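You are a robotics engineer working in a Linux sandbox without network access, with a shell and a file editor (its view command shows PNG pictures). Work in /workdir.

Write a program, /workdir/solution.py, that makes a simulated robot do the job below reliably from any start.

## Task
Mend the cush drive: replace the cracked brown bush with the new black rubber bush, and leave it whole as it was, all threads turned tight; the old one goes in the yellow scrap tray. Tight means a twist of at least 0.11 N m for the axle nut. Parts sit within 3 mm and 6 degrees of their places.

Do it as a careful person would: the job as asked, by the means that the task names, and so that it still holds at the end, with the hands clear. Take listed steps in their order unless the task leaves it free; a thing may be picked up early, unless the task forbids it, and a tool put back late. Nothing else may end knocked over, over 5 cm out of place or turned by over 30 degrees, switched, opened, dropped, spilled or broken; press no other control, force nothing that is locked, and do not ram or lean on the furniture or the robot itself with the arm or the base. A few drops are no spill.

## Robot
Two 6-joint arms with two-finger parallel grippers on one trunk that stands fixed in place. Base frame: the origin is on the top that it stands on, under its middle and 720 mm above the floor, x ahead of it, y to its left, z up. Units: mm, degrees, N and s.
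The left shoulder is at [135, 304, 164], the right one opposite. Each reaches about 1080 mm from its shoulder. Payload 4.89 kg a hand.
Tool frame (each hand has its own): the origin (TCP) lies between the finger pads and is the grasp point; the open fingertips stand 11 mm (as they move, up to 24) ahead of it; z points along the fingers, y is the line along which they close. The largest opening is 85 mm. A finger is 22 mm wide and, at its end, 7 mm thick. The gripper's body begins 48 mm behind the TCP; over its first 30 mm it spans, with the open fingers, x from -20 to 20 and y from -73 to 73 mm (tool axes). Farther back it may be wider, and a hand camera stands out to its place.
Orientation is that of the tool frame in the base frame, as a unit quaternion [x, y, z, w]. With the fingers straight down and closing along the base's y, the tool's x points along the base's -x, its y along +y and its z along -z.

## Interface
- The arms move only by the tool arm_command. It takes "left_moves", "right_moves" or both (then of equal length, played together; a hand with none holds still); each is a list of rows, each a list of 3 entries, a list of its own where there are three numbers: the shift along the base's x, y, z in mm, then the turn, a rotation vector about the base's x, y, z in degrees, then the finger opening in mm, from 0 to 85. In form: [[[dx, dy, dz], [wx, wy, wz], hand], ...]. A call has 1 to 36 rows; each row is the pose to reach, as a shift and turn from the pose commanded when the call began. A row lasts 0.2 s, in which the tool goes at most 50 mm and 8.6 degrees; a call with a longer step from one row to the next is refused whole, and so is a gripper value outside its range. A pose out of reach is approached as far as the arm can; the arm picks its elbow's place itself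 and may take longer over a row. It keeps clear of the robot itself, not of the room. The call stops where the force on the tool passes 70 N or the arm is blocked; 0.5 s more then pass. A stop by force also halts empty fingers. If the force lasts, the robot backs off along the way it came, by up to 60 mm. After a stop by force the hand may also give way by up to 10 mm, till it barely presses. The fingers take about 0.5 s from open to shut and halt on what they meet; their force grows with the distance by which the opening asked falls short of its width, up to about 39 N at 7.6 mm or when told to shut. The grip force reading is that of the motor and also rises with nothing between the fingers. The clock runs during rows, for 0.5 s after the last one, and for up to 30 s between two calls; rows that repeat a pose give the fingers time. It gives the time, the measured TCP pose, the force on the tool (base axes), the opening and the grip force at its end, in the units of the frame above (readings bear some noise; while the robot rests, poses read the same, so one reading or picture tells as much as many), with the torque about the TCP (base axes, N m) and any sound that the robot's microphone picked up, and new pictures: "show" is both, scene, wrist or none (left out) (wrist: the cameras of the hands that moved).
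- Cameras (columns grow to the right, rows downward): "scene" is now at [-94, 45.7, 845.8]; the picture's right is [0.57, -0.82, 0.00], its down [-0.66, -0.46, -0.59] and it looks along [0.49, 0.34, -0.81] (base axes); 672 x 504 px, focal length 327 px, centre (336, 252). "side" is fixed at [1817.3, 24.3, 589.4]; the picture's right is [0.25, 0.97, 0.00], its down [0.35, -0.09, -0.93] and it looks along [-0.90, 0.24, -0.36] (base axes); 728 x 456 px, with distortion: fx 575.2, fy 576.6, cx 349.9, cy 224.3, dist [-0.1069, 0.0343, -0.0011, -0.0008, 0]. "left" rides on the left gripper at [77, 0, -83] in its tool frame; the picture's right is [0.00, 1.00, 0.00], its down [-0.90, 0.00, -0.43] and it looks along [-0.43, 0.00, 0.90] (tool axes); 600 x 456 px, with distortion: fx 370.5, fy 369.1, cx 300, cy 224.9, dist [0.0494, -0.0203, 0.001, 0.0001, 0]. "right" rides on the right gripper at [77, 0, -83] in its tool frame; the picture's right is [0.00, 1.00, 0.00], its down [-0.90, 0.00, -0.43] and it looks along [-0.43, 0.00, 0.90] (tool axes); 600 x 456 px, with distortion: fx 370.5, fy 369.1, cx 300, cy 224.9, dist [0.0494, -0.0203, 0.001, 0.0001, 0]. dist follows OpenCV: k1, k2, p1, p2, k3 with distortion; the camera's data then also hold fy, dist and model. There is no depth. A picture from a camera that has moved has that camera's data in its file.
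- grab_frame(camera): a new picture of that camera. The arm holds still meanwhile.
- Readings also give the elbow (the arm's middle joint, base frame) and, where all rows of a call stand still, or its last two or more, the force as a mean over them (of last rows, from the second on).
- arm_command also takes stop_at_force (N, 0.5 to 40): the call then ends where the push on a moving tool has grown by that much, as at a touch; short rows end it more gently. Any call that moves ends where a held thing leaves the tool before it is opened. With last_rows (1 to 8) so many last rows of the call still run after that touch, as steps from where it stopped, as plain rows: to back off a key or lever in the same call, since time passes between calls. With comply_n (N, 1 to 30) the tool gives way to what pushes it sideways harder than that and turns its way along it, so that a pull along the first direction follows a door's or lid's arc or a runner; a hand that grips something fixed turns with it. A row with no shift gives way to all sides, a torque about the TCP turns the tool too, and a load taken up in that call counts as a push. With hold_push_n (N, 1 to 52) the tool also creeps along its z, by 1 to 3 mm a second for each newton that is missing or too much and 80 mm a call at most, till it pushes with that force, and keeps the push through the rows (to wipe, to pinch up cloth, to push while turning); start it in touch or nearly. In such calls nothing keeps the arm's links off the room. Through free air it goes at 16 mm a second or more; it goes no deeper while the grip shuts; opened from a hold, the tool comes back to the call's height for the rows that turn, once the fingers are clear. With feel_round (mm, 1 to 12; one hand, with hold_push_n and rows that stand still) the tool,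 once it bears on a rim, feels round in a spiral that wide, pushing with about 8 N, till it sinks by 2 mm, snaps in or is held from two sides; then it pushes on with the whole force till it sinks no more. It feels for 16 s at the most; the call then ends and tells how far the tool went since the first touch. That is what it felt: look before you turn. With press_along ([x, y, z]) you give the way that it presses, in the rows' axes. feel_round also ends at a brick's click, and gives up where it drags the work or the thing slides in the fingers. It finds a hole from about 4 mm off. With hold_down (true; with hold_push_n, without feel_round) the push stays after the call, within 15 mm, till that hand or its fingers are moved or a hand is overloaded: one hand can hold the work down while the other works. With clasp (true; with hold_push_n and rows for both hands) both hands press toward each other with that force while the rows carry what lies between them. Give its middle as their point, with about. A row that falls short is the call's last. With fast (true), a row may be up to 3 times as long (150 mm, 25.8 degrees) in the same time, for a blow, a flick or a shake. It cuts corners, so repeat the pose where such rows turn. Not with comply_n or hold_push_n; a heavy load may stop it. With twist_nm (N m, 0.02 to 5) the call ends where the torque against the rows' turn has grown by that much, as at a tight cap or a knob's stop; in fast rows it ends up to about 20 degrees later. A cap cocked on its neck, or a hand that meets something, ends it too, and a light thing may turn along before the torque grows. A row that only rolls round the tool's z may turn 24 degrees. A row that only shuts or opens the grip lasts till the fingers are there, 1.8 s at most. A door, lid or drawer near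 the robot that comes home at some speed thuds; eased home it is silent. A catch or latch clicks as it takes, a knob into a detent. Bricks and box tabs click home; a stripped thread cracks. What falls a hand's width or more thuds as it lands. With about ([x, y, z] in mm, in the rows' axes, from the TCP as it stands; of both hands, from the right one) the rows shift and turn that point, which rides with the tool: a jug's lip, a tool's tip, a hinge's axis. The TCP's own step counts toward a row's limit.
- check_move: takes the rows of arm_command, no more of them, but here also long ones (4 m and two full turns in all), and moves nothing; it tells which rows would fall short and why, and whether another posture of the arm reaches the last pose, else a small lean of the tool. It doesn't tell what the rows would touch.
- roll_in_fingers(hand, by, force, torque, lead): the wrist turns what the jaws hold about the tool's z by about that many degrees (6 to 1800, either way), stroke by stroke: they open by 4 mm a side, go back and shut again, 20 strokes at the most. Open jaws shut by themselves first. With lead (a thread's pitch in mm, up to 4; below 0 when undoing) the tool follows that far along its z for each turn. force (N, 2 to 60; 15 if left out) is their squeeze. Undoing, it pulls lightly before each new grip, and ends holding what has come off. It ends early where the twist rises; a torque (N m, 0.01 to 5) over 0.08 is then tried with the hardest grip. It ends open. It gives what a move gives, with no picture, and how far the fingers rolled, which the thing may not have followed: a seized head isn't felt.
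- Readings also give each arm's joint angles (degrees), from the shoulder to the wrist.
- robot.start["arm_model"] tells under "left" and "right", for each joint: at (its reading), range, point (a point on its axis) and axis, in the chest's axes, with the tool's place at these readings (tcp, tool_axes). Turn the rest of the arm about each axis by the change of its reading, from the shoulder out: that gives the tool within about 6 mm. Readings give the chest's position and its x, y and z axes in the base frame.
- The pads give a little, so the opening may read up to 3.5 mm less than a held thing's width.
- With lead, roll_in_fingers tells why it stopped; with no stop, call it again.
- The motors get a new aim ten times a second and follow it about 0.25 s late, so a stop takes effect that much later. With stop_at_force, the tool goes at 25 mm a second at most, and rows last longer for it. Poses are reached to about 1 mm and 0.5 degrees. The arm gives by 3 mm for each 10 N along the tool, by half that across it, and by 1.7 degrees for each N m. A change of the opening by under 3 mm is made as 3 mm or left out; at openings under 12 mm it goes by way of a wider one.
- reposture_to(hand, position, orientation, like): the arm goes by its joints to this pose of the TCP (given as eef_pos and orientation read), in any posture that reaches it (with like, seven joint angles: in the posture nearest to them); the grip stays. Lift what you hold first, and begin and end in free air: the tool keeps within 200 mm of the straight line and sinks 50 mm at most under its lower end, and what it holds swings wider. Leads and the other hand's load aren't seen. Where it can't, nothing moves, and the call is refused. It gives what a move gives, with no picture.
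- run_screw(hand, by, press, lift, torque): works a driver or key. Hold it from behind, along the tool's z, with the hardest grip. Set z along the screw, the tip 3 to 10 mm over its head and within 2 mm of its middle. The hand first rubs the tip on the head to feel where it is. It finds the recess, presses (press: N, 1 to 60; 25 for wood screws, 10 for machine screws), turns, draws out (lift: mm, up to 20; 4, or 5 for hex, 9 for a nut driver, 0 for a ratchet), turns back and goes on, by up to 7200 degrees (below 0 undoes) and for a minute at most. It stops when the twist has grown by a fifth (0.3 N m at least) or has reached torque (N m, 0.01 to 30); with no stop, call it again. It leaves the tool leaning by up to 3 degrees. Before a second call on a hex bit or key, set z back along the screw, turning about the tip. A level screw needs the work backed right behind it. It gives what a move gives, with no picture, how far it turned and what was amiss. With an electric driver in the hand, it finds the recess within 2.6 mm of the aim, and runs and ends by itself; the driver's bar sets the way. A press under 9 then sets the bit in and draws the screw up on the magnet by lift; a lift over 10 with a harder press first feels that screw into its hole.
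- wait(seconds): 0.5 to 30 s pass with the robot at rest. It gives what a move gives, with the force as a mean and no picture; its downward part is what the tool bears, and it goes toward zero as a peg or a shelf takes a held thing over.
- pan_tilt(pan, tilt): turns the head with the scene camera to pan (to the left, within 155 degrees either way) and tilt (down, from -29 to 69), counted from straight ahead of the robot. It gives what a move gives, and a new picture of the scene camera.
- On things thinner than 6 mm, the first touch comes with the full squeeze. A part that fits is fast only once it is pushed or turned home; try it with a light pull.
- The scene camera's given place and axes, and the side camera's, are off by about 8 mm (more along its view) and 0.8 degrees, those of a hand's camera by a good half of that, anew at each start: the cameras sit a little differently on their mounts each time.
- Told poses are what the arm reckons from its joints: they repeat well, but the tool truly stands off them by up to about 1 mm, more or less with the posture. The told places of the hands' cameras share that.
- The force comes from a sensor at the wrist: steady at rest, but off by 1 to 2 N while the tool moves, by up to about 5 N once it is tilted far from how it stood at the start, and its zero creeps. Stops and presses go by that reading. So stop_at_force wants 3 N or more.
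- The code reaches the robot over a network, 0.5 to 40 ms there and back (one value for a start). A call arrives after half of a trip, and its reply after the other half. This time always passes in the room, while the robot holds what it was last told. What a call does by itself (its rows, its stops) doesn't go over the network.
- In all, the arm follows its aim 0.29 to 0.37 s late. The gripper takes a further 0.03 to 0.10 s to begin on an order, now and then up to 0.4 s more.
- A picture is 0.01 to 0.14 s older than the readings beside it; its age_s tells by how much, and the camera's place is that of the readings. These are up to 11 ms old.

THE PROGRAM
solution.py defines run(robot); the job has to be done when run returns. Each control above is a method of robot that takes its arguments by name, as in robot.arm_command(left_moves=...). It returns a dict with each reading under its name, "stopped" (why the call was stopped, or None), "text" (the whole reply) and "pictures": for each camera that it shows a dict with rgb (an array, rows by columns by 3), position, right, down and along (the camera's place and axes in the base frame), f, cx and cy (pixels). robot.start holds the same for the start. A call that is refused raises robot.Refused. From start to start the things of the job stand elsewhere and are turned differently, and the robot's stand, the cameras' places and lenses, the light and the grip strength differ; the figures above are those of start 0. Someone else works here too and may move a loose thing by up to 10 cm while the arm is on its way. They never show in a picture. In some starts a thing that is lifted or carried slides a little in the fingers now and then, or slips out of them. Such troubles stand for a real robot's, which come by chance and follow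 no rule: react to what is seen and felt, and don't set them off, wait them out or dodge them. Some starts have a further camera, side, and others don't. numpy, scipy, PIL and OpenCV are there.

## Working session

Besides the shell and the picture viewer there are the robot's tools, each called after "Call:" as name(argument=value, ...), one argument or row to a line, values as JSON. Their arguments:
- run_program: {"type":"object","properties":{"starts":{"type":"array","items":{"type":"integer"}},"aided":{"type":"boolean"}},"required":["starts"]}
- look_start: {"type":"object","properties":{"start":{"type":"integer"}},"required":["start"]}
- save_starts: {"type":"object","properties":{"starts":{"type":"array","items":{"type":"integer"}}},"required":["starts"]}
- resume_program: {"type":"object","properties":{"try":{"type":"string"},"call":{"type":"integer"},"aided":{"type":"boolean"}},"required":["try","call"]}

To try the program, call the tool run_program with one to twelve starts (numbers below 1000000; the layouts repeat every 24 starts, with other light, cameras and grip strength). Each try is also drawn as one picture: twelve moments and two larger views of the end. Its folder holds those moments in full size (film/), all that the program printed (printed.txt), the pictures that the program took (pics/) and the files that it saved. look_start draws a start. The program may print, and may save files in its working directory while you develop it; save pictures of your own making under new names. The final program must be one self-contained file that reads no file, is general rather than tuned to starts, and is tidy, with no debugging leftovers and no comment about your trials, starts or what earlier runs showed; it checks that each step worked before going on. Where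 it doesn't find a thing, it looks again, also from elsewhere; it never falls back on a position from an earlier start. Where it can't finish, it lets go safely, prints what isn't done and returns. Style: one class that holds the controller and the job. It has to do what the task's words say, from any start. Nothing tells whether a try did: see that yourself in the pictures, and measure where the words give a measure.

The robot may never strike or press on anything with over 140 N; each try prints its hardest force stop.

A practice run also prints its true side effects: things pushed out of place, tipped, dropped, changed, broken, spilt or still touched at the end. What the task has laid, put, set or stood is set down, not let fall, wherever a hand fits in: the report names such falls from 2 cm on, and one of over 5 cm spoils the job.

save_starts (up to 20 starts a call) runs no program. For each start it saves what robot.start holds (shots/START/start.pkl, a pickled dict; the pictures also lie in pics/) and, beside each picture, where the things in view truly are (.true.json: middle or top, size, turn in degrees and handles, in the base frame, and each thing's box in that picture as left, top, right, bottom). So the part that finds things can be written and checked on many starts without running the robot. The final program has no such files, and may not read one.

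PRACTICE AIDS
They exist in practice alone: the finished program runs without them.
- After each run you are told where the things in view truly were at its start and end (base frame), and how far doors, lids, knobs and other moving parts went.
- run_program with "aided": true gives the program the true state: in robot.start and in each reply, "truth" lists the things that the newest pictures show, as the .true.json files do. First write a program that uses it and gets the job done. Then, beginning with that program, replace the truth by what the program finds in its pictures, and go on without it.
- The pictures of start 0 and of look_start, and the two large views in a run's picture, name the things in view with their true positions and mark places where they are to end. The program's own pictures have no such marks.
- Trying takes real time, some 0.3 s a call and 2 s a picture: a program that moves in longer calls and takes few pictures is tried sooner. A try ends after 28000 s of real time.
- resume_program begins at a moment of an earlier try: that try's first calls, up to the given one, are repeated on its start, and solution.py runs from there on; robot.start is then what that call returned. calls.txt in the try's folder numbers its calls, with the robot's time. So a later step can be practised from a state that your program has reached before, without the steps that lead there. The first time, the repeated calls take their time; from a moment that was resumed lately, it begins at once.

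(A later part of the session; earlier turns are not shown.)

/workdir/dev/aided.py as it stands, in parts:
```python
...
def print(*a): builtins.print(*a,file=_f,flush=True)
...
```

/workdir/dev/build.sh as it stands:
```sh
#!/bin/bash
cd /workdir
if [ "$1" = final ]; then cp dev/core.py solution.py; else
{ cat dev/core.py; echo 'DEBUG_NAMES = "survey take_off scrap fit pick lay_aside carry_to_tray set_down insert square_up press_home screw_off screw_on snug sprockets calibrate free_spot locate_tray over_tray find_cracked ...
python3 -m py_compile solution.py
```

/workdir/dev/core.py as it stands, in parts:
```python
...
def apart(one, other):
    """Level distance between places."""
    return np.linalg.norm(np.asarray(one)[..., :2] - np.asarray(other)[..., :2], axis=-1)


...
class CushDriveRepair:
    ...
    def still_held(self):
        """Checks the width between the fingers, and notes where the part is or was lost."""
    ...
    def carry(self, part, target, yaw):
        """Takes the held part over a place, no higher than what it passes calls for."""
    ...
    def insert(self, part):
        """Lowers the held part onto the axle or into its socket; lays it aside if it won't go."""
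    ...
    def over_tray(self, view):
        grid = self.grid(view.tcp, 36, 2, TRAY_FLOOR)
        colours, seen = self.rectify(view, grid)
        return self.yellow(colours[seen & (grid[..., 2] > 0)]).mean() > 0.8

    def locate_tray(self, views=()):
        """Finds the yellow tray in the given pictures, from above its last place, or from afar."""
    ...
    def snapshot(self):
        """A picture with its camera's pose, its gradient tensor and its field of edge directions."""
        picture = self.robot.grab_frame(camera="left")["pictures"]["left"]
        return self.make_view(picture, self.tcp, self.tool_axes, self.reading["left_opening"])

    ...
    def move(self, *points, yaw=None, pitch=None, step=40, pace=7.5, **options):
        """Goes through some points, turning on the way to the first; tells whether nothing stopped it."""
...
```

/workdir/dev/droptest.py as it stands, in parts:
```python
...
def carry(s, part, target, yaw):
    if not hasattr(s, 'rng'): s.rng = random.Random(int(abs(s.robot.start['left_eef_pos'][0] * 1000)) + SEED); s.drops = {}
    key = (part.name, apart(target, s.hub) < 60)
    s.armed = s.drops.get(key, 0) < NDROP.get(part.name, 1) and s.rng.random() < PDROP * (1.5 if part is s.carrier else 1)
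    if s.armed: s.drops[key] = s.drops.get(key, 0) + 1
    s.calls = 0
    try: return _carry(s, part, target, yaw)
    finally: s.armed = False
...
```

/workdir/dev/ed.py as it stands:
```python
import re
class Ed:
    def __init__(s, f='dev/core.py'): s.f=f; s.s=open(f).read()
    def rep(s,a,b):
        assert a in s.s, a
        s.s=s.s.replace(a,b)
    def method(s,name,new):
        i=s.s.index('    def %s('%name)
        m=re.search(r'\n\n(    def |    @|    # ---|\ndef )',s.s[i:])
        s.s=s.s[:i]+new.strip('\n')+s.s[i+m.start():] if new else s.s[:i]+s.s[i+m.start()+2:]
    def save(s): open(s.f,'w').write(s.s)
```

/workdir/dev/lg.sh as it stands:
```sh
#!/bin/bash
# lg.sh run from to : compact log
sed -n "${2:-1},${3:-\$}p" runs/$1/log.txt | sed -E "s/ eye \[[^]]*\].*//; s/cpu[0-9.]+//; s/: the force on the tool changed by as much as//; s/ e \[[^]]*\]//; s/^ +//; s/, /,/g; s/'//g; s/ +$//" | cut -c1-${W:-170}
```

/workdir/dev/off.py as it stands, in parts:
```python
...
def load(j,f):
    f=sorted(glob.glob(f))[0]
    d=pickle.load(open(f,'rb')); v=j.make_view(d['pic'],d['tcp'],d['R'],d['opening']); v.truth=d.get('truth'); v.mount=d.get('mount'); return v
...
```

Call:
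run_program(
  starts=[78,79,80,81,82,83,84,85,86,87,88,89],
  aided=true,
)

```text
start 78: the program ran to its end; ended at 498 s after 264 calls; force stops 0; side effects: none; picture: runs/024_start78/film.png
truly, at the start (base frame, mm): sprocket carrier middle [700.0, 375.0, 59.0], turned 0.0 degrees; wheel spacer middle [700.0, 375.0, 83.0], turned 0.0 degrees; thick axle washer middle [700.0, 375.0, 93.0], turned 0.0 degrees; black rubber bush middle [707.0, 261.0, 12.0], turned -71.0 degrees; axle nut middle [700.0, 375.0, 102.0], turned 0.0 degrees; cracked brown bush middle [728.0, 347.0, 44.0], turned 0.0 degrees; scrap top [920.0, 375.0, 4.0], turned 0.0 degrees; leaflet middle [754.0, 658.0, 133.0], turned -6.0 degrees
truly, at the end (base frame, mm): sprocket carrier middle [700.0, 375.0, 59.0], turned 0.0 degrees; wheel spacer middle [700.0, 375.0, 83.0], turned 0.0 degrees; thick axle washer middle [700.0, 375.0, 93.0], turned 0.0 degrees; black rubber bush middle [728.0, 347.0, 44.0], turned -71.0 degrees; axle nut middle [700.0, 375.0, 102.0], turned -95.0 degrees; cracked brown bush middle [923.0, 374.0, 16.0], turned 45.0 degrees; scrap top [920.0, 375.0, 4.0], turned 0.0 degrees; leaflet middle [754.0, 658.0, 133.0], turned -6.0 degrees; yellow scrap tray middle [920.0, 375.0, 15.0], turned 0.0 degrees
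The cush drive is mended and the axle nut is tight.

start 79: the program ran to its end; ended at 492 s after 266 calls; force stops 0; side effects: none; picture: runs/024_start79/film.png
truly, at the start (base frame, mm): sprocket carrier middle [700.0, 375.0, 59.0], turned 0.0 degrees; wheel spacer middle [700.0, 375.0, 83.0], turned 0.0 degrees; thick axle washer middle [700.0, 375.0, 93.0], turned 0.0 degrees; black rubber bush middle [728.0, 403.0, 44.0], turned 0.0 degrees; black rubber bush middle [435.0, 373.0, 12.0], turned -116.0 degrees; axle nut middle [700.0, 375.0, 102.0], turned 0.0 degrees; cracked brown bush middle [728.0, 347.0, 44.0], turned 0.0 degrees; scrap top [920.0, 375.0, 4.0], turned 0.0 degrees
truly, at the end (base frame, mm): sprocket carrier middle [700.0, 375.0, 59.0], turned 0.0 degrees; wheel spacer middle [700.0, 375.0, 83.0], turned 2.0 degrees; thick axle washer middle [700.0, 375.0, 93.0], turned 0.0 degrees; black rubber bush middle [728.0, 403.0, 44.0], turned 0.0 degrees; black rubber bush middle [728.0, 347.0, 44.0], turned -161.0 degrees; axle nut middle [700.0, 375.0, 102.0], turned -94.0 degrees; cracked brown bush middle [921.0, 375.0, 16.0], turned 45.0 degrees; scrap top [920.0, 375.0, 4.0], turned 0.0 degrees; leaflet middle [741.0, 645.0, 133.0], turned -5.0 degrees; yellow scrap tray middle [920.0, 375.0, 15.0], turned 0.0 degrees
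The cush drive is mended and the axle nut is tight.

start 80: the program ran to its end; ended at 456 s after 255 calls; force stops 0; side effects: none; picture: runs/024_start80/film.png
truly, at the start (base frame, mm): sprocket carrier middle [700.0, 375.0, 59.0], turned 0.0 degrees; wheel spacer middle [700.0, 375.0, 83.0], turned 0.0 degrees; thick axle washer middle [700.0, 375.0, 93.0], turned 0.0 degrees; black rubber bush middle [728.0, 403.0, 44.0], turned 0.0 degrees; black rubber bush middle [498.0, 267.0, 12.0], turned 7.0 degrees; axle nut middle [700.0, 375.0, 102.0], turned 0.0 degrees; cracked brown bush middle [728.0, 347.0, 44.0], turned 0.0 degrees; scrap top [920.0, 375.0, 4.0], turned 0.0 degrees; leaflet middle [701.0, 586.0, 133.0], turned -1.0 degrees
truly, at the end (base frame, mm): sprocket carrier middle [700.0, 375.0, 59.0], turned 0.0 degrees; wheel spacer middle [700.0, 375.0, 83.0], turned 0.0 degrees; thick axle washer middle [700.0, 375.0, 93.0], turned -1.0 degrees; black rubber bush middle [728.0, 403.0, 44.0], turned 0.0 degrees; black rubber bush middle [728.0, 347.0, 44.0], turned -36.0 degrees; axle nut middle [700.0, 375.0, 102.0], turned -93.0 degrees; cracked brown bush middle [925.0, 374.0, 16.0], turned 50.0 degrees; scrap top [920.0, 375.0, 4.0], turned 0.0 degrees; leaflet middle [701.0, 586.0, 133.0], turned -1.0 degrees; yellow scrap tray middle [920.0, 375.0, 15.0], turned 0.0 degrees
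The cush drive is mended and the axle nut is tight.

start 81: the program ran to its end; ended at 476 s after 254 calls; force stops 0; side effects: none; picture: runs/024_start81/film.png
truly, at the start (base frame, mm): sprocket carrier middle [700.0, 375.0, 59.0], turned 0.0 degrees; wheel spacer middle [700.0, 375.0, 83.0], turned 0.0 degrees; thick axle washer middle [700.0, 375.0, 93.0], turned 0.0 degrees; black rubber bush middle [672.0, 347.0, 44.0], turned 0.0 degrees; black rubber bush middle [624.0, 282.0, 12.0], turned -120.0 degrees; axle nut middle [700.0, 375.0, 102.0], turned 0.0 degrees; cracked brown bush middle [728.0, 347.0, 44.0], turned 0.0 degrees; scrap top [920.0, 375.0, 4.0], turned 0.0 degrees
truly, at the end (base frame, mm): sprocket carrier middle [700.0, 375.0, 59.0], turned 0.0 degrees; wheel spacer middle [700.0, 375.0, 83.0], turned 0.0 degrees; thick axle washer middle [700.0, 375.0, 93.0], turned -1.0 degrees; black rubber bush middle [728.0, 347.0, 44.0], turned -165.0 degrees; axle nut middle [700.0, 375.0, 102.0], turned -95.0 degrees; cracked brown bush middle [925.0, 375.0, 16.0], turned 45.0 degrees; scrap top [920.0, 375.0, 4.0], turned 0.0 degrees; leaflet middle [761.0, 660.0, 133.0], turned 12.0 degrees; yellow scrap tray middle [920.0, 375.0, 15.0], turned 0.0 degrees
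The cush drive is mended and the axle nut is tight.

start 82: the program ran to its end; ended at 518 s after 282 calls; force stops 1, the hardest at 140 N; side effects: none; picture: runs/024_start82/film.png
truly, at the start (base frame, mm): sprocket carrier middle [700.0, 375.0, 59.0], turned 0.0 degrees; wheel spacer middle [700.0, 375.0, 83.0], turned 0.0 degrees; thick axle washer middle [700.0, 375.0, 93.0], turned 0.0 degrees; black rubber bush middle [481.0, 336.0, 12.0], turned -45.0 degrees; axle nut middle [700.0, 375.0, 102.0], turned 0.0 degrees; cracked brown bush middle [728.0, 347.0, 44.0], turned 0.0 degrees; scrap top [920.0, 375.0, 4.0], turned 0.0 degrees; leaflet middle [678.0, 663.0, 133.0], turned 7.0 degrees
truly, at the end (base frame, mm): sprocket carrier middle [700.0, 375.0, 59.0], turned 0.0 degrees; wheel spacer middle [700.0, 375.0, 83.0], turned 0.0 degrees; thick axle washer middle [700.0, 375.0, 93.0], turned 0.0 degrees; black rubber bush middle [728.0, 347.0, 44.0], turned -75.0 degrees; axle nut middle [700.0, 375.0, 102.0], turned 26.0 degrees; cracked brown bush middle [925.0, 376.0, 16.0], turned 45.0 degrees; scrap top [920.0, 375.0, 4.0], turned 0.0 degrees; leaflet middle [678.0, 663.0, 133.0], turned 7.0 degrees; yellow scrap tray middle [920.0, 375.0, 15.0], turned 0.0 degrees
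The cush drive is mended and the axle nut is tight.

start 83: the program ran to its end; ended at 462 s after 253 calls; force stops 0; side effects: none; picture: runs/024_start83/film.png
truly, at the start (base frame, mm): sprocket carrier middle [700.0, 375.0, 59.0], turned 0.0 degrees; wheel spacer middle [700.0, 375.0, 83.0], turned 0.0 degrees; thick axle washer middle [700.0, 375.0, 93.0], turned 0.0 degrees; black rubber bush middle [513.0, 382.0, 12.0], turned 97.0 degrees; axle nut middle [700.0, 375.0, 102.0], turned 0.0 degrees; cracked brown bush middle [728.0, 347.0, 44.0], turned 0.0 degrees; scrap top [920.0, 375.0, 4.0], turned 0.0 degrees
truly, at the end (base frame, mm): sprocket carrier middle [700.0, 375.0, 59.0], turned 0.0 degrees; wheel spacer middle [700.0, 375.0, 83.0], turned 0.0 degrees; thick axle washer middle [700.0, 375.0, 93.0], turned 0.0 degrees; black rubber bush middle [728.0, 347.0, 44.0], turned 52.0 degrees; axle nut middle [700.0, 375.0, 102.0], turned -93.0 degrees; cracked brown bush middle [924.0, 376.0, 16.0], turned 45.0 degrees; scrap top [920.0, 375.0, 4.0], turned 0.0 degrees; leaflet middle [804.0, 626.0, 133.0], turned -13.0 degrees; yellow scrap tray middle [920.0, 375.0, 15.0], turned 0.0 degrees
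The cush drive is mended and the axle nut is tight.

start 84: the program ran to its end; ended at 472 s after 257 calls; force stops 0; side effects: none; picture: runs/024_start84/film.png
truly, at the start (base frame, mm): sprocket carrier middle [700.0, 375.0, 59.0], turned 0.0 degrees; wheel spacer middle [700.0, 375.0, 83.0], turned 0.0 degrees; thick axle washer middle [700.0, 375.0, 93.0], turned 0.0 degrees; black rubber bush middle [388.0, 364.0, 12.0], turned 117.0 degrees; axle nut middle [700.0, 375.0, 102.0], turned 0.0 degrees; cracked brown bush middle [728.0, 347.0, 44.0], turned 0.0 degrees; scrap top [920.0, 375.0, 4.0], turned 0.0 degrees; leaflet middle [678.0, 694.0, 133.0], turned 20.0 degrees
truly, at the end (base frame, mm): sprocket carrier middle [700.0, 375.0, 59.0], turned 0.0 degrees; wheel spacer middle [700.0, 375.0, 83.0], turned 0.0 degrees; thick axle washer middle [700.0, 375.0, 93.0], turned -1.0 degrees; black rubber bush middle [728.0, 347.0, 44.0], turned 76.0 degrees; axle nut middle [700.0, 375.0, 102.0], turned -94.0 degrees; cracked brown bush middle [923.0, 377.0, 16.0], turned 45.0 degrees; scrap top [920.0, 375.0, 4.0], turned 0.0 degrees; yellow scrap tray middle [920.0, 375.0, 15.0], turned 0.0 degrees; leaflet middle [678.0, 694.0, 133.0], turned 20.0 degrees
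The cush drive is mended and the axle nut is tight.

start 85: the program ran to its end; ended at 459 s after 255 calls; force stops 0; side effects: none; picture: runs/024_start85/film.png
truly, at the start (base frame, mm): sprocket carrier middle [700.0, 375.0, 59.0], turned 0.0 degrees; wheel spacer middle [700.0, 375.0, 83.0], turned 0.0 degrees; thick axle washer middle [700.0, 375.0, 93.0], turned 0.0 degrees; black rubber bush middle [672.0, 347.0, 44.0], turned 0.0 degrees; black rubber bush middle [565.0, 337.0, 12.0], turned 72.0 degrees; axle nut middle [700.0, 375.0, 102.0], turned 0.0 degrees; scrap top [920.0, 375.0, 4.0], turned 0.0 degrees; leaflet middle [638.0, 699.0, 133.0], turned -3.0 degrees
truly, at the end (base frame, mm): sprocket carrier middle [700.0, 375.0, 59.0], turned 0.0 degrees; wheel spacer middle [700.0, 375.0, 83.0], turned -5.0 degrees; thick axle washer middle [700.0, 375.0, 93.0], turned 0.0 degrees; black rubber bush middle [672.0, 347.0, 44.0], turned 0.0 degrees; black rubber bush middle [728.0, 347.0, 44.0], turned 27.0 degrees; axle nut middle [700.0, 375.0, 102.0], turned -93.0 degrees; cracked brown bush middle [925.0, 375.0, 16.0], turned 55.0 degrees; scrap top [920.0, 375.0, 4.0], turned 0.0 degrees; yellow scrap tray middle [920.0, 375.0, 15.0], turned 0.0 degrees; leaflet middle [638.0, 699.0, 133.0], turned -3.0 degrees
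The cush drive is mended and the axle nut is tight.

start 86: the program ran to its end; ended at 513 s after 268 calls; force stops 0; side effects: none; picture: runs/024_start86/film.png
truly, at the start (base frame, mm): sprocket carrier middle [700.0, 375.0, 59.0], turned 0.0 degrees; wheel spacer middle [700.0, 375.0, 83.0], turned 0.0 degrees; thick axle washer middle [700.0, 375.0, 93.0], turned 0.0 degrees; black rubber bush middle [728.0, 403.0, 44.0], turned 0.0 degrees; black rubber bush middle [794.0, 382.0, 12.0], turned -128.0 degrees; axle nut middle [700.0, 375.0, 102.0], turned 0.0 degrees; cracked brown bush middle [728.0, 347.0, 44.0], turned 0.0 degrees; scrap top [920.0, 375.0, 4.0], turned 0.0 degrees; leaflet middle [578.0, 688.0, 133.0], turned 4.0 degrees
truly, at the end (base frame, mm): sprocket carrier middle [700.0, 375.0, 59.0], turned 0.0 degrees; wheel spacer middle [700.0, 375.0, 83.0], turned -8.0 degrees; thick axle washer middle [700.0, 375.0, 93.0], turned 0.0 degrees; black rubber bush middle [728.0, 403.0, 44.0], turned 0.0 degrees; black rubber bush middle [728.0, 347.0, 44.0], turned 22.0 degrees; axle nut middle [700.0, 375.0, 102.0], turned -93.0 degrees; cracked brown bush middle [923.0, 375.0, 16.0], turned 51.0 degrees; scrap top [920.0, 375.0, 4.0], turned 0.0 degrees; yellow scrap tray middle [920.0, 375.0, 15.0], turned 0.0 degrees; leaflet middle [578.0, 688.0, 133.0], turned 4.0 degrees
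The cush drive is mended and the axle nut is tight.

start 87: the program ran to its end; ended at 487 s after 263 calls; force stops 0; side effects: none; picture: runs/024_start87/film.png
truly, at the start (base frame, mm): sprocket carrier middle [700.0, 375.0, 59.0], turned 0.0 degrees; wheel spacer middle [700.0, 375.0, 83.0], turned 0.0 degrees; thick axle washer middle [700.0, 375.0, 93.0], turned 0.0 degrees; black rubber bush middle [672.0, 347.0, 44.0], turned 0.0 degrees; black rubber bush middle [658.0, 276.0, 12.0], turned 20.0 degrees; axle nut middle [700.0, 375.0, 102.0], turned 0.0 degrees; scrap top [920.0, 375.0, 4.0], turned 0.0 degrees; leaflet middle [602.0, 646.0, 133.0], turned -4.0 degrees
truly, at the end (base frame, mm): sprocket carrier middle [700.0, 375.0, 59.0], turned 0.0 degrees; wheel spacer middle [700.0, 375.0, 83.0], turned 0.0 degrees; thick axle washer middle [700.0, 375.0, 93.0], turned 0.0 degrees; black rubber bush middle [672.0, 347.0, 44.0], turned 0.0 degrees; black rubber bush middle [728.0, 347.0, 44.0], turned -70.0 degrees; axle nut middle [700.0, 375.0, 102.0], turned -94.0 degrees; cracked brown bush middle [925.0, 376.0, 16.0], turned 45.0 degrees; scrap top [920.0, 375.0, 4.0], turned 0.0 degrees; leaflet middle [602.0, 646.0, 133.0], turned -4.0 degrees; yellow scrap tray middle [920.0, 375.0, 15.0], turned 0.0 degrees
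The cush drive is mended and the axle nut is tight.

start 88: the program ran to its end; ended at 344 s after 171 calls; force stops 0; side effects: none; picture: runs/024_start88/film.png
truly, at the start (base frame, mm): sprocket carrier middle [700.0, 375.0, 59.0], turned 0.0 degrees; wheel spacer middle [700.0, 375.0, 83.0], turned 0.0 degrees; thick axle washer middle [700.0, 375.0, 93.0], turned 0.0 degrees; black rubber bush middle [728.0, 403.0, 44.0], turned 0.0 degrees; black rubber bush middle [691.0, 245.0, 12.0], turned -28.0 degrees; axle nut middle [700.0, 375.0, 102.0], turned 0.0 degrees; cracked brown bush middle [728.0, 347.0, 44.0], turned 0.0 degrees; scrap top [920.0, 375.0, 4.0], turned 0.0 degrees; leaflet middle [617.0, 664.0, 133.0], turned 9.0 degrees
truly, at the end (base frame, mm): sprocket carrier middle [517.0, 363.0, 18.0], turned 0.0 degrees; wheel spacer middle [403.0, 297.0, 6.0], turned 0.0 degrees; thick axle washer middle [386.0, 393.0, 4.0], turned 0.0 degrees; black rubber bush middle [728.0, 403.0, 44.0], turned 0.0 degrees; black rubber bush middle [672.0, 403.0, 44.0], turned 0.0 degrees; black rubber bush middle [691.0, 245.0, 12.0], turned -28.0 degrees; axle nut middle [583.0, 252.0, 6.0], turned 90.0 degrees; cracked brown bush middle [443.0, 273.0, 13.0], turned -71.0 degrees; scrap top [920.0, 375.0, 4.0], turned 0.0 degrees
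Stopped: the tray doesn't stay in one place. Not done: put the cracked bush in the tray; fit the new bush; fit the sprocket carrier; fit the spacer; fit the washer; fit the axle nut.

start 89: the program ran to its end; ended at 481 s after 252 calls; force stops 0; side effects: none; picture: runs/024_start89/film.png
truly, at the start (base frame, mm): sprocket carrier middle [700.0, 375.0, 59.0], turned 0.0 degrees; wheel spacer middle [700.0, 375.0, 83.0], turned 0.0 degrees; thick axle washer middle [700.0, 375.0, 93.0], turned 0.0 degrees; black rubber bush middle [486.0, 443.0, 12.0], turned -47.0 degrees; axle nut middle [700.0, 375.0, 102.0], turned 0.0 degrees; cracked brown bush middle [728.0, 347.0, 44.0], turned 0.0 degrees; scrap top [920.0, 375.0, 4.0], turned 0.0 degrees; leaflet middle [636.0, 625.0, 133.0], turned -13.0 degrees
truly, at the end (base frame, mm): sprocket carrier middle [700.0, 375.0, 59.0], turned 0.0 degrees; wheel spacer middle [700.0, 375.0, 83.0], turned 0.0 degrees; thick axle washer middle [700.0, 375.0, 93.0], turned 0.0 degrees; black rubber bush middle [728.0, 347.0, 44.0], turned -99.0 degrees; axle nut middle [700.0, 375.0, 102.0], turned -92.0 degrees; cracked brown bush middle [923.0, 375.0, 16.0], turned 45.0 degrees; scrap top [920.0, 375.0, 4.0], turned 0.0 degrees; leaflet middle [636.0, 625.0, 133.0], turned -13.0 degrees; yellow scrap tray middle [920.0, 375.0, 15.0], turned 0.0 degrees
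The cush drive is mended and the axle nut is tight.
```

```bash
cd /workdir; n=$(grep -n "passed its limit" runs/024_start82/log.txt | head -1 | cut -d: -f1); W=230 dev/lg.sh 024_start82 $((n-22)) $((n+22)); grep -n "passed its limit" runs/024_start82/log.txt | cut -c1-400
```

```text
. 389.6 [470.8,333.6,28.8] y-5.6 F [0.4,0.2,0.1] Tz 0.0 o 30.5 {stop_at_force: 8}
. 390.6 [470.7,333.6,28.9] y-5.6 F [0.8,0.5,0.8] Tz 0.01 o 17.1
. 392.1 [470.6,333.5,36.0] y-5.6 F [0.1,-0.1,-0.6] Tz -0.01 o 17.1 {stop_at_force: 25}
-> pick True
insert (axle nut)
. 393.5 [470.9,333.5,76.5] y-5.6 F [0.2,0.4,-0.4] Tz 0.0 o 17.1
. 395.8 [471.0,333.4,76.2] y117.1 F [0.3,0.5,0.0] Tz -0.01 o 7.3  row 9 : the held thing left the tool; the commanded p
. 396.6 [471.0,333.4,76.1] y117.1 F [0.4,0.8,-0.1] Tz -0.01 o 31.1
-> insert False
locate (axle nut)
see_loose (axle nut,[471.0,333.4,53.7])
. 397.9 [470.6,333.3,145.1] y117.1 F [-0.2,0.7,-0.1] Tz 0.0 o 31.1
. 401.9 [471.2,333.5,144.8] y0.0 F [0.1,0.3,0.2] Tz -0.01 o 85.1
PIC v34
match (v34,axle nut,[471.0,333.4,53.7],15)
-> match (0.83,[470.3,334.8,6.0],yaw-3.1 tilt0)
-> see_loose (0.77,[470.3,334.8,6.0],yaw-3.1 tilt0)
-> locate None ([470.3,334.8,6.0],yaw-3.1 tilt0,False)
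pick (axle nut)
. 404.1 [470.0,335.2,63.9] y26.9 F [0.2,0.4,-0.2] Tz 0.0 o 30.5
. 406.5 [470.0,334.9,28.9] y26.9 F [0.2,-0.2,0.4] Tz -0.01 o 30.5 {stop_at_force: 8}
. 407.6 [470.0,334.9,29.0] y26.9 F [-0.2,-0.2,0.6] Tz 0.0 o 16.8
. 409.4 [470.3,334.3,37.1] y26.8 F [0.2,0.5,2.1] Tz 0.0 o 15.7 {stop_at_force: 25} row 4 : the force on the tool passed its limit at 140 [stops so far: 1,the hardest at 140 N]
. 410.3 [470.6,334.2,36.0] y26.8 F [0.3,0.5,0.7] Tz 0.01 o 30.8   [stops so far: 1,the hardest at 140 N]
-> pick False
locate (axle nut)
see_loose (axle nut,[470.0,334.9,6.5])
. 411.9 [469.5,335.0,144.8] y26.8 F [0.4,-0.1,-0.3] Tz -0.01 o 30.8   [stops so far: 1,the hardest at 140 N]
. 413.5 [470.1,335.2,144.5] y0.0 F [0.8,0.4,0.1] Tz 0.0 o 85.1   [stops so far: 1,the hardest at 140 N]
PIC v35
match (v35,axle nut,[470.0,334.9,6.5],15)
-> match (0.84,[472.0,339.9,6.0],yaw-4.0 tilt0)
-> see_loose (0.72,[472.0,339.9,6.0],yaw-4.0 tilt0)
-> locate None ([472.0,339.9,6.0],yaw-4.0 tilt0,False)
pick (axle nut)
. 415.9 [471.7,340.1,62.9] y-34.0 F [0.8,0.0,0.5] Tz 0.0 o 30.8   [stops so far: 1,the hardest at 140 N]
. 418.4 [471.9,340.0,28.1] y-34.0 F [0.6,0.6,0.6] Tz 0.0 o 30.8 {stop_at_force: 8}  [stops so far: 1,the hardest at 140 N]
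. 419.4 [472.0,340.0,28.3] y-34.0 F [0.5,0.6,0.6] Tz 0.01 o 17.1   [stops so far: 1,the hardest at 140 N]
. 420.8 [471.5,340.1,36.1] y-34.0 F [0.2,0.2,-0.2] Tz -0.02 o 17.1 {stop_at_force: 25}  [stops so far: 1,the hardest at 140 N]
-> pick True
insert (axle nut)
. 422.2 [471.6,339.8,76.2] y-34.0 F [0.2,0.5,0.0] Tz -0.01 o 17.1   [stops so far: 1,the hardest at 140 N]
. 428.0 [700.3,376.2,147.2] y174.1 F [-0.2,0.1,0.0] Tz -0.01 o 16.8   [stops so far: 1,the hardest at 140 N]
. 428.8 [700.0,376.2,147.2] y174.1 F [-0.1,0.2,0.1] Tz -0.01 o 16.8   [stops so far: 1,the hardest at 140 N]
. 431.1 [700.4,376.0,133.0] y174.1 F [0.2,0.5,0.9] Tz 0.0 o 16.8 {stop_at_force: 5} row 8  w [stops so far: 1,the hardest at 140 N]
426:    . 409.4 [470.3, 334.3, 37.1] y26.8 e [0. 0. 0.] F [0.2, 0.5, 2.1] Tz 0.0 o 15.7 {'stop_at_force': 25} row 4 : the force on the tool passed its limit at 140 ['stops so far: 1, the hardest at 140 N']
```

```bash
cd /workdir; n=$(grep -n "^scrap" runs/024_start88/log.txt | head -1 | cut -d: -f1); W=170 dev/lg.sh 024_start88 $n | grep -v "^match\|^-> match" | head -70; grep "locate_tray None" runs/024_start88/log.txt
```

```text
scrap ()
find_cracked_bush ()
. 232.2 [516.3,362.6,185.3] y0.0 F [0.6,0.5,-0.3] Tz -0.03 o 85.2
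. 234.2 [699.4,374.6,184.6] y0.0 F [-0.1,0.4,-0.1] Tz -0.02 o 85.2
PIC v16
locate (cracked bush)
see_fitted (cracked bush)
. 236.5 [728.6,346.7,146.0] y45.1 F [0.4,-0.1,0.2] Tz -0.02 o 85.2
PIC v17
-> see_fitted True ([728.1,346.5,44.0],yaw0.0 tilt0,True)
-> locate None ([728.1,346.5,44.0],yaw0.0 tilt0,True)
pick (cracked bush)
. 239.9 [727.5,346.2,139.3] y-44.9 F [0.2,0.1,-0.1] Tz -0.01 o 40.0
. 244.1 [728.5,346.3,71.8] y-44.9 F [0.1,0.3,0.5] Tz -0.02 o 40.0 {stop_at_force: 8}
. 245.2 [728.5,346.3,72.0] y-44.9 F [0.4,0.3,1.1] Tz -0.02 o 26.0
. 247.3 [728.7,346.1,92.0] y-44.9 F [0.6,0.2,-1.1] Tz -0.02 o 26.0   [heard: pop]
-> pick True
carry_to_tray (cracked bush)
. 248.4 [728.4,346.2,103.3] y-44.9 F [0.2,0.6,-1.3] Tz -0.02 o 26.0
. 252.2 [880.1,375.0,87.2] y-45.0 F [0.0,0.2,-0.9] Tz -0.02 o 16.0  row 16 : the held thing left the tool; the commanded
. 253.1 [880.2,375.0,87.2] y-45.0 F [-0.2,0.0,-0.7] Tz -0.03 o 40.0
-> carry_to_tray False
locate (cracked bush)
see_loose (cracked bush,[880.0,375.1,59.7])
. 254.4 [880.2,375.0,145.1] y-45.0 F [0.4,0.1,-1.0] Tz -0.02 o 40.0
. 256.7 [880.1,375.0,144.9] y0.0 F [0.3,0.4,-0.1] Tz -0.03 o 85.2
PIC v18
-> see_loose (0.00,None,None)
. 258.6 [880.0,375.0,249.7] y0.0 F [-0.2,0.1,-0.7] Tz -0.02 o 85.2
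. 259.7 [880.1,375.0,249.6] y0.0 F [0.0,0.0,-0.7] Tz -0.02 o 85.2
PIC v19
candidates (v19,cracked bush)
-> candidates ([822.8,360.7,13.0],[959.3,406.7,17.0])
see_loose (cracked bush,[822.8,360.7,13.0])
. 273.0 [822.9,360.9,144.6] y165.0 F [0.1,0.3,0.1] Tz -0.01 o 85.2
PIC v20
. 276.2 [821.2,360.1,144.7] y95.0 F [0.6,0.5,-0.3] Tz -0.01 o 85.2
PIC v21
-> see_loose (0.55,[823.0,359.2,18.6],yaw125.0 tilt88)
-> locate None ([823.0,359.2,18.6],yaw125.0 tilt88,False)
locate_tray ()
. 278.6 [820.7,360.2,230.3] y95.0 F [0.3,0.4,-0.5] Tz -0.02 o 85.2
. 282.1 [912.5,376.4,229.9] y0.0 F [0.0,-0.1,0.0] Tz -0.01 o 85.2
PIC v22
-> locate_tray None ([921.5,374.9,0.0],0.00)
pick (cracked bush)
. 285.3 [822.3,359.0,71.5] y-55.0 F [-0.3,0.6,-0.5] Tz -0.01 o 40.0
. 287.8 [822.9,358.9,36.8] y-55.0 F [0.3,0.4,-0.1] Tz -0.01 o 40.0 {stop_at_force: 8}
. 288.9 [822.8,358.9,36.7] y-55.0 F [0.0,0.3,-0.3] Tz -0.01 o 24.0
. 290.4 [822.7,359.2,44.9] y-55.0 F [0.5,0.0,-1.1] Tz -0.03 o 24.0 {stop_at_force: 25}
-> pick True
carry_to_tray (cracked bush)
. 291.9 [823.2,359.4,79.6] y-55.0 F [0.3,0.1,-1.2] Tz -0.04 o 24.0
. 294.4 [921.4,374.8,79.3] y0.0 F [0.4,0.1,-0.7] Tz -0.01 o 24.0
PIC v23
over_tray (v23)
-> over_tray False
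locate_tray ()
. 296.6 [912.9,375.2,229.9] y0.0 F [0.5,0.1,-1.1] Tz -0.02 o 24.0
. 297.7 [913.1,375.3,230.0] y0.0 F [0.3,0.1,-1.2] Tz -0.02 o 24.0
PIC v24
-> locate_tray None ([923.6,373.8,0.0],0.00)
. 301.7 [913.1,375.3,79.0] y0.0 F [0.3,0.0,-0.4] Tz -0.01 o 24.0
. 302.8 [923.9,374.4,79.2] y0.0 F [-0.1,0.1,-0.8] Tz -0.02 o 24.0
PIC v25
over_tray (v25)
-> over_tray False
locate_tray ()
. 305.0 [912.5,374.5,230.0] y0.0 F [0.7,0.3,-1.1] Tz -0.02 o 24.0
. 306.1 [912.6,374.4,230.1] y0.0 F [0.3,0.5,-1.0] Tz -0.04 o 24.0
  -> locate_tray None ([923.2, 375.2, 0.0],0.00) cpu0.0
  -> locate_tray None ([921.5, 374.9, 0.0],0.00) cpu0.1
    -> locate_tray None ([923.6, 373.8, 0.0],0.00) cpu0.1
    -> locate_tray None ([923.1, 375.9, 0.0],0.00) cpu0.1
    -> locate_tray None ([924.7, 374.9, 0.0],0.00) cpu0.1
```

```bash
cd /workdir; grep -A0 "PIC v3[345] " runs/024_start82/log.txt | grep -o "PIC v..\|('nut'[^)]*)" | tr '\n' ' '; grep -n "40[4-9]\.\|41[01]\." runs/024_start82/calls.txt; python3 - <<'EOF'
import pickle,glob,numpy as np,cv2
ims=[pickle.load(open(glob.glob(f)[0],'rb'))['pic']['rgb'] for f in ('runs/024_start88/23_*','runs/024_start87/*carry_to_tray*','runs/024_start82/34_*','runs/024_start82/35_*')]
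cv2.imwrite('tmp/a.png',np.vstack([np.hstack(ims[:2]),np.hstack(ims[2:])])[...,::-1])
EOF
```

```text
PIC v33 ('nut', [471.0, 332.0, 6.0], 82.0, 0) PIC v34 ('nut', [470.0, 334.0, 6.0], 176.0, 0) PIC v35 ('nut', [472.0, 339.0, 6.0], 175.0, 0) 228:228 404.1 s arm_command
229:229 406.5 s arm_command
230:230 407.6 s arm_command
231:231 409.4 s arm_command
232:232 410.3 s arm_command
233:233 411.9 s arm_command
```

View /workdir/tmp/a.png

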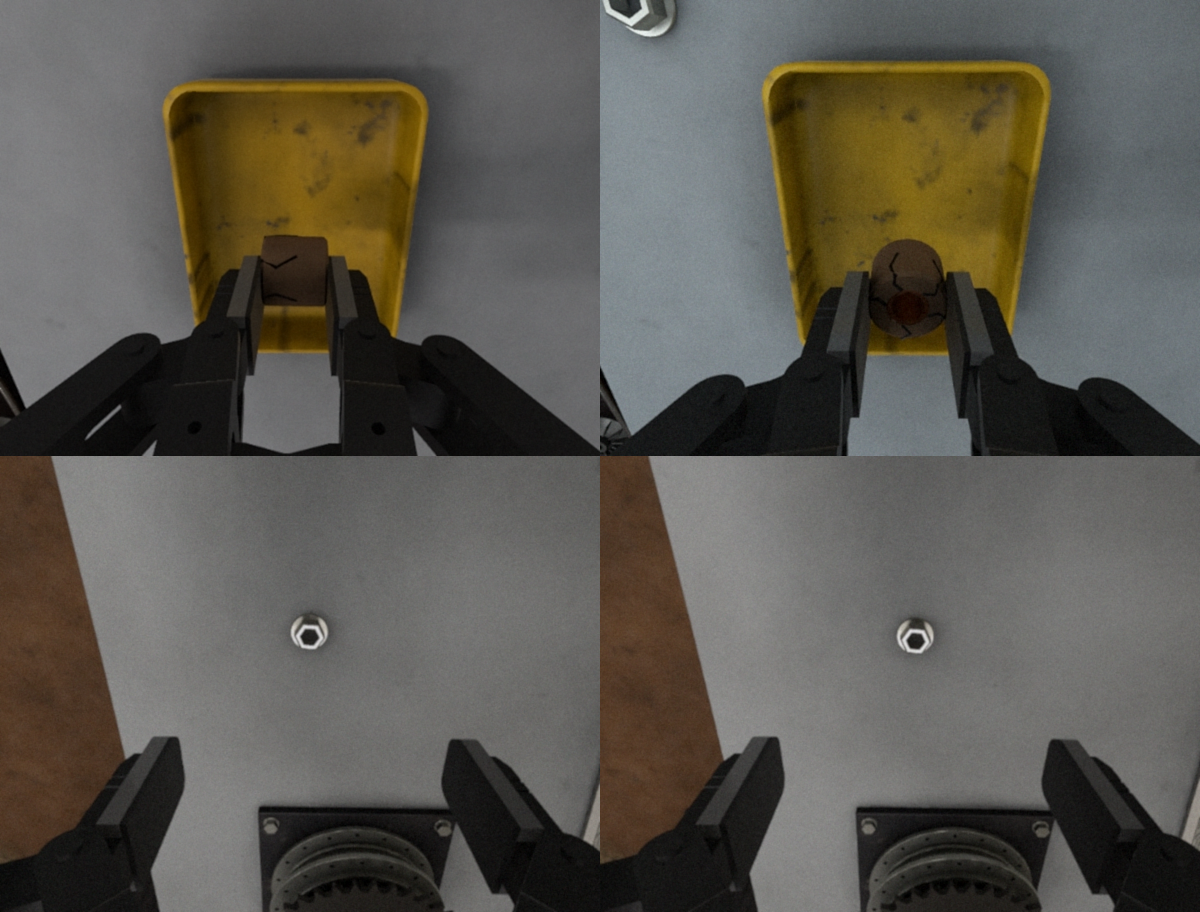

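```bash
cd /workdir; cat > solution.py <<'EOF'
def run(robot):
    def show(r):
        print(' | '.join(l for l in r['text'].split('\n') if not l.startswith(('right', 'chest', 'head', 'left_elbow', 'left_joint'))))
    show(robot.start)
    r = robot.arm_command(left_moves=[[[0, 0, 2 * k], [0, 0, 0], 6.8] for k in range(1, 5)], stop_at_force=25)
    show(r)
    r = robot.grab_frame(camera='left')
    print([(t['name'], t.get('centre'), t.get('yaw'), t.get('tilt')) for t in r['truth'] if 'nut' in t['name']])
EOF
```

```text
(no output)
```

Call:
resume_program(
  try="024_start82",
  call=230,
  aided=true,
)

```text
start 82: the program ran to its end; ended at 409 s after 2 calls; force stops 0; side effects: cd nut is still touched; picture: runs/025_start82/film.png
truly, at the start (base frame, mm): sprocket carrier middle [700.0, 375.0, 59.0], turned 0.0 degrees; wheel spacer middle [700.0, 375.0, 83.0], turned 0.0 degrees; thick axle washer middle [700.0, 375.0, 93.0], turned 0.0 degrees; black rubber bush middle [481.0, 336.0, 12.0], turned -45.0 degrees; axle nut middle [700.0, 375.0, 102.0], turned 0.0 degrees; cracked brown bush middle [728.0, 347.0, 44.0], turned 0.0 degrees; scrap top [920.0, 375.0, 4.0], turned 0.0 degrees; leaflet middle [678.0, 663.0, 133.0], turned 7.0 degrees
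truly, at the end (base frame, mm): sprocket carrier middle [700.0, 375.0, 59.0], turned 0.0 degrees; wheel spacer middle [700.0, 375.0, 83.0], turned 1.0 degrees; thick axle washer middle [700.0, 375.0, 93.0], turned 0.0 degrees; black rubber bush middle [728.0, 347.0, 44.0], turned -75.0 degrees; axle nut middle [466.0, 339.0, 6.0], turned 174.0 degrees; cracked brown bush middle [925.0, 376.0, 16.0], turned 45.0 degrees; scrap top [920.0, 375.0, 4.0], turned 0.0 degrees; leaflet middle [678.0, 663.0, 133.0], turned 7.0 degrees
t: 407.6 | left_eef_pos: [470.1, 334.8, 28.7] | left_orientation: [-0.233, 0.973, 0.001, 0.0] | left_wrist_force: [-0.2, -0.2, 0.6] | left_mean force: [-0.07, -0.29, 0.66] | left_ft_torque: [0.03, -0.02, 0.0] | left_opening: 16.8 | left_finger_force: 43.0 | left joints allow a turn about the tool's z of: [190.0, -150.0]
t: 409.0 | left_eef_pos: [470.1, 334.4, 38.1] | left_orientation: [-0.233, 0.973, 0.001, 0.001] | left_wrist_force: [-1.8, -2.4, 10.2] | left_ft_torque: [-0.16, 0.08, 0.02] | left_opening: 11.2 | left_finger_force: 9.9 | left joints allow a turn about the tool's z of: [190.0, -150.0]
[('axle nut', [466.0, 339.0, 7.0], 174.0, 0)]
```

```bash
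cd /workdir; for f in $(grep -l "held thing left" runs/01[4-9]_*/log.txt runs/02*/log.txt); do grep -B4 "held thing left" $f | grep -E "^ *\.|^--" | sed -E 's/^ *\. ([0-9.]+) \[([0-9]+)[^,]*, ([0-9]+)[^,]*, ([0-9.]+)\].* F (\[[^]]*\]) Tz [^ ]+ o ([0-9.]+) *(\{[^}]*\})? *(row [0-9]+)?.*/t\1 (\2,\3,\4) o\6 \8;/' | tr '\n' ' ' | sed "s#^#${f:5:12} #; s/-- /\n             /g"; echo; done | cut -c1-210
```

```text
014_start4/l t167.7 (699,424,103.6) o22.8 ; t169.4 (699,424,144.6) o22.8 ; t172.6 (451,362,73.8) o12.9 row 14; 
014_start8/l t122.5 (699,375,137.2) o16.7 ; t123.4 (699,375,147.9) o16.7 ; t127.5 (458,366,76.4) o6.4 row 19; 
015_start22/ t200.9 (700,374,89.8) o58.5 ; t202.2 (700,374,89.8) o44.0 ; t204.0 (700,374,147.0) o34.5 row 7; 
             t340.6 (474,289,48.8) o58.5 ; t341.8 (473,289,48.8) o44.0 ; t343.5 (474,289,91.1) o34.5 row 5; 
016_start32/ t409.4 (700,374,136.3) o16.6 row 2; t410.4 (699,374,136.2) o16.6 row 2; t411.5 (700,375,147.7) o16.6 ; t412.7 (646,372,120.6) o6.4 row 3; 
017_start32/ t286.9 (700,374,167.0) o44.2 ; t287.9 (700,374,167.0) o44.2 ; t291.6 (701,374,101.6) o34.6 row 16; 
             t383.2 (388,362,28.2) o16.6 ; t385.0 (388,362,76.4) o16.6 ; t389.4 (533,368,76.4) o6.7 row 20; 
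017_start36/ t290.7 (516,374,48.7) o44.1 ; t292.4 (516,374,97.0) o44.1 ; t293.8 (579,374,131.5) o33.9 row 5; 
017_start37/ t125.7 (699,374,137.7) o16.8 ; t126.8 (699,374,147.2) o16.8 ; t130.9 (579,275,76.0) o6.3 row 18; 
             t232.9 (564,336,40.1) o26.0 ; t234.6 (564,336,88.0) o26.0 ; t238.4 (776,290,87.3) o15.5 row 17; 
018_start24/ t229.7 (728,347,139.0) o40.3 ; t233.8 (728,347,71.7) o40.3 ; t235.0 (728,347,72.0) o25.9 ; t236.7 (729,347,90.0) o16.4 row 7; 
018_start25/ t134.7 (699,374,137.6) o16.8 ; t135.7 (699,374,147.5) o16.8 ; t140.7 (834,275,76.8) o6.4 row 21; 
018_start44/ t125.5 (700,374,137.2) o16.8 ; t126.5 (701,374,148.1) o16.8 ; t130.2 (835,272,76.6) o5.9 row 16; 
             t190.9 (700,374,89.3) o44.1 ; t192.3 (700,374,95.3) o44.1 ; t194.3 (700,374,167.7) o34.3 row 7; 
019_start50/ t126.1 (699,374,137.3) o16.8 ; t127.0 (699,375,147.7) o16.8 ; t129.9 (834,278,76.6) o6.4 row 12; 
019_start54/ t451.9 (700,374,144.2) o32.3 ; t454.6 (700,375,124.2) o32.3 row 11; t460.7 (701,376,122.8) o32.0 row 2; t461.8 (701,376,122.8) o32.0 row 3; t465.8 (704,377,119.6) o20.1 row 2; 
             t716.1 (382,409,36.4) o16.8 ; t717.6 (381,409,76.7) o16.8 ; t720.4 (386,409,76.2) o6.3 row 12; 
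020_start57/ t239.1 (567,384,57.6) o44.1 ; t240.6 (567,384,64.8) o44.1 ; t241.9 (567,384,106.6) o0.0 row 5; 
020_start65/ t215.1 (700,374,89.7) o43.9 ; t216.6 (700,374,95.3) o43.9 ; t218.1 (700,374,144.3) o34.3 row 5; 
021_start64/ t460.5 (569,347,95.8) o58.5 ; t461.7 (569,347,95.7) o58.5 ; t462.6 (569,347,95.4) o58.5 ; t465.0 (582,348,62.7) o58.5 ; t467.2 (582,348,67.9) o0.0 row 1; 
021_start65/ t154.8 (699,374,113.9) o32.0 ; t156.4 (700,374,121.9) o32.0 ; t157.8 (700,374,144.3) o21.4 row 3; 
023_start68/ t412.3 (404,423,47.1) o25.8 ; t413.8 (403,422,87.9) o25.8 ; t420.0 (664,263,87.6) o16.3 row 30; 
023_start71/ t230.3 (601,346,107.2) o32.0 ; t233.5 (387,282,73.0) o32.0 ; t235.7 (387,282,52.2) o22.4 row 9; 
             t452.8 (510,338,83.1) o58.4 ; t455.2 (510,337,48.8) o58.4 ; t456.5 (510,338,48.9) o43.9 ; t458.4 (512,338,59.5) o34.3 row 4; 
023_start72/ t215.1 (515,359,25.6) o32.0 ; t216.5 (515,359,32.9) o32.0 ; t218.1 (515,359,73.4) o22.0 row 4; 
             t356.9 (948,261,42.3) o24.0 ; t358.6 (945,262,82.3) o24.0 ; t362.0 (935,322,82.3) o0.0 row 15; 
             t532.5 (543,332,34.0) o22.8 ; t534.0 (543,332,74.2) o22.8 ; t535.3 (598,347,107.9) o12.8 row 5; 
             t565.3 (562,335,34.5) o22.4 ; t566.7 (562,335,74.2) o22.4 ; t568.1 (621,352,108.6) o13.2 row 5; 
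024_start82/ t392.1 (470,333,36.0) o17.1 ; t393.5 (470,333,76.5) o17.1 ; t395.8 (471,333,76.2) o7.3 row 9; 
024_start87/ t376.2 (835,275,28.8) o16.7 ; t377.9 (835,276,36.1) o16.7 ; t379.5 (835,275,76.4) o7.2 row 4; 
024_start88/ t247.3 (728,346,92.0) o26.0 ; t248.4 (728,346,103.3) o26.0 ; t252.2 (880,375,87.2) o16.0 row 16; 
```

```bash
cd /workdir; cat > tmp/exp.py <<'EOF'
def run(robot):
    def show(r):
        print(r['t'], r['left_eef_pos'], r['left_wrist_force'], r['left_opening'], (r['stopped'] or '')[:90])
    if WAIT: robot.wait(seconds=WAIT)
    r = robot.arm_command(left_moves=[[[0, 0, STEP * k], [0, 0, 0], GRIP] for k in range(1, N + 1)], **OPT)
    show(r)
    if not r['stopped']: show(robot.arm_command(left_moves=[[[0, 0, 10 * k], [0, 0, 0], GRIP] for k in range(1, 4)]))
EOF
{ cat tmp/exp.py; echo "WAIT, STEP, N, GRIP, OPT = 2, 1.75, 4, 6.8, dict(stop_at_force=25)"; } > solution.py
```

```text
(no output)
```

Call:
resume_program(
  try="024_start82",
  call=230,
)

```text
start 82: the program ran to its end; ended at 413 s after 3 calls; force stops 0; side effects: cd nut is still touched; picture: runs/026_start82/film.png
truly, at the start (base frame, mm): sprocket carrier middle [700.0, 375.0, 59.0], turned 0.0 degrees; wheel spacer middle [700.0, 375.0, 83.0], turned 0.0 degrees; thick axle washer middle [700.0, 375.0, 93.0], turned 0.0 degrees; black rubber bush middle [481.0, 336.0, 12.0], turned -45.0 degrees; axle nut middle [700.0, 375.0, 102.0], turned 0.0 degrees; cracked brown bush middle [728.0, 347.0, 44.0], turned 0.0 degrees; scrap top [920.0, 375.0, 4.0], turned 0.0 degrees; leaflet middle [678.0, 663.0, 133.0], turned 7.0 degrees
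truly, at the end (base frame, mm): sprocket carrier middle [700.0, 375.0, 59.0], turned 0.0 degrees; wheel spacer middle [700.0, 375.0, 83.0], turned 1.0 degrees; thick axle washer middle [700.0, 375.0, 93.0], turned 0.0 degrees; black rubber bush middle [728.0, 347.0, 44.0], turned -75.0 degrees; axle nut middle [470.0, 334.0, 43.0], turned 177.0 degrees; cracked brown bush middle [925.0, 376.0, 16.0], turned 45.0 degrees; scrap top [920.0, 375.0, 4.0], turned 0.0 degrees; leaflet middle [678.0, 663.0, 133.0], turned 7.0 degrees
411.5 [470.5, 335.3, 34.9] [-0.3, 0.1, -0.3] 16.8 
412.7 [469.8, 334.8, 65.2] [0.0, 0.2, -0.6] 16.8
```

```bash
cd /workdir; cat > tmp/edit9.py <<'EOF'
import sys; sys.path.insert(0,'dev')
from ed import Ed
e=Ed()
e.rep('''        elif not self.move(self.aim + [0, 0, 8], step=2, stop_at_force=25):
''','''        elif not self.move(self.aim + [0, 0, 20], step=5, stop_at_force=25):
''')
e.method('carry_to_tray','''
    def carry_to_tray(self, bush):
        """Takes the held bush over the tray, and makes sure that the tray is still there."""
        confirmed = False
        for _ in range(4):
            place = self.tray.place
            if not self.carry(bush, place, self.tray.yaw):
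                return False
            if confirmed or self.over_tray(self.snapshot()):
                return True
            self.locate_tray()
            confirmed = apart(place, self.tray.place) < 10
            if not self.still_held():
                return False
        raise RuntimeError("the tray doesn't stay in one place")
''')
e.save()
EOF
python3 tmp/edit9.py; sed -n '/def pick/,/def grip_pose/p' dev/core.py
```

```text
    def pick(self, part):
        """Grips a part where it was last seen and draws it off its seat."""
        part.askew = tilt(part.axes) > 1
        target, yaw, pitch = self.grip_pose(part)
        above = target - 35 * self.attitude(yaw, pitch)[:, 2]
        clear = AXLE_TOP + 30 if apart(above, self.hub) < 100 else 0
        self.travel(above, max(above[2], clear), yaw, self.open_for(part))
        if apart(self.tcp, above) > 25:
            raise RuntimeError(f"the {part.name} is out of reach")
        self.grips.append(Record(place=part.place, yaw=yaw))
        if pitch:
            self.move(self.aim, pitch=pitch)
            self.move(above, step=8, stop_at_force=8)
        self.move(target, step=4, stop_at_force=8)
        if self.tcp[2] > target[2] + (8 if part.askew else 4):
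            return False
        self.held = part
        part.offset = np.array([0, 0, (part.place - self.aim) @ self.aim_axes[:, 2]])
        part.hang = self.tool_axes.T @ part.axes
        self.jaws(0 if part.askew else part.width - 10)
        if not self.still_held():
            return False
        if part.fitted and part is self.nut:
            self.screw_off()
        elif part.fitted and part.model is BUSH:
            self.move(self.aim + [0, 0, 21], step=3)
        elif not self.move(self.aim + [0, 0, 20], step=5, stop_at_force=25):
            self.release()
            return False
        part.fitted = False
        return self.still_held()

    def grip_pose(self, part):
```

```bash
cd /workdir; cp dev/core.py dev/core_v3.py; sed -i 's/^SEED, PDROP, NEAR, NDROP = .*/SEED, PDROP, NEAR, NDROP = 7, 0.3, 300, {"cracked bush": 2}/; s/PDROP \* (1.5 if part is s.carrier else 1)/PDROP * (1.6 if part.model is BUSH else 1)/' dev/droptest.py; dev/build.sh dbg dev/droptest.py
```

```text
(no output)
```

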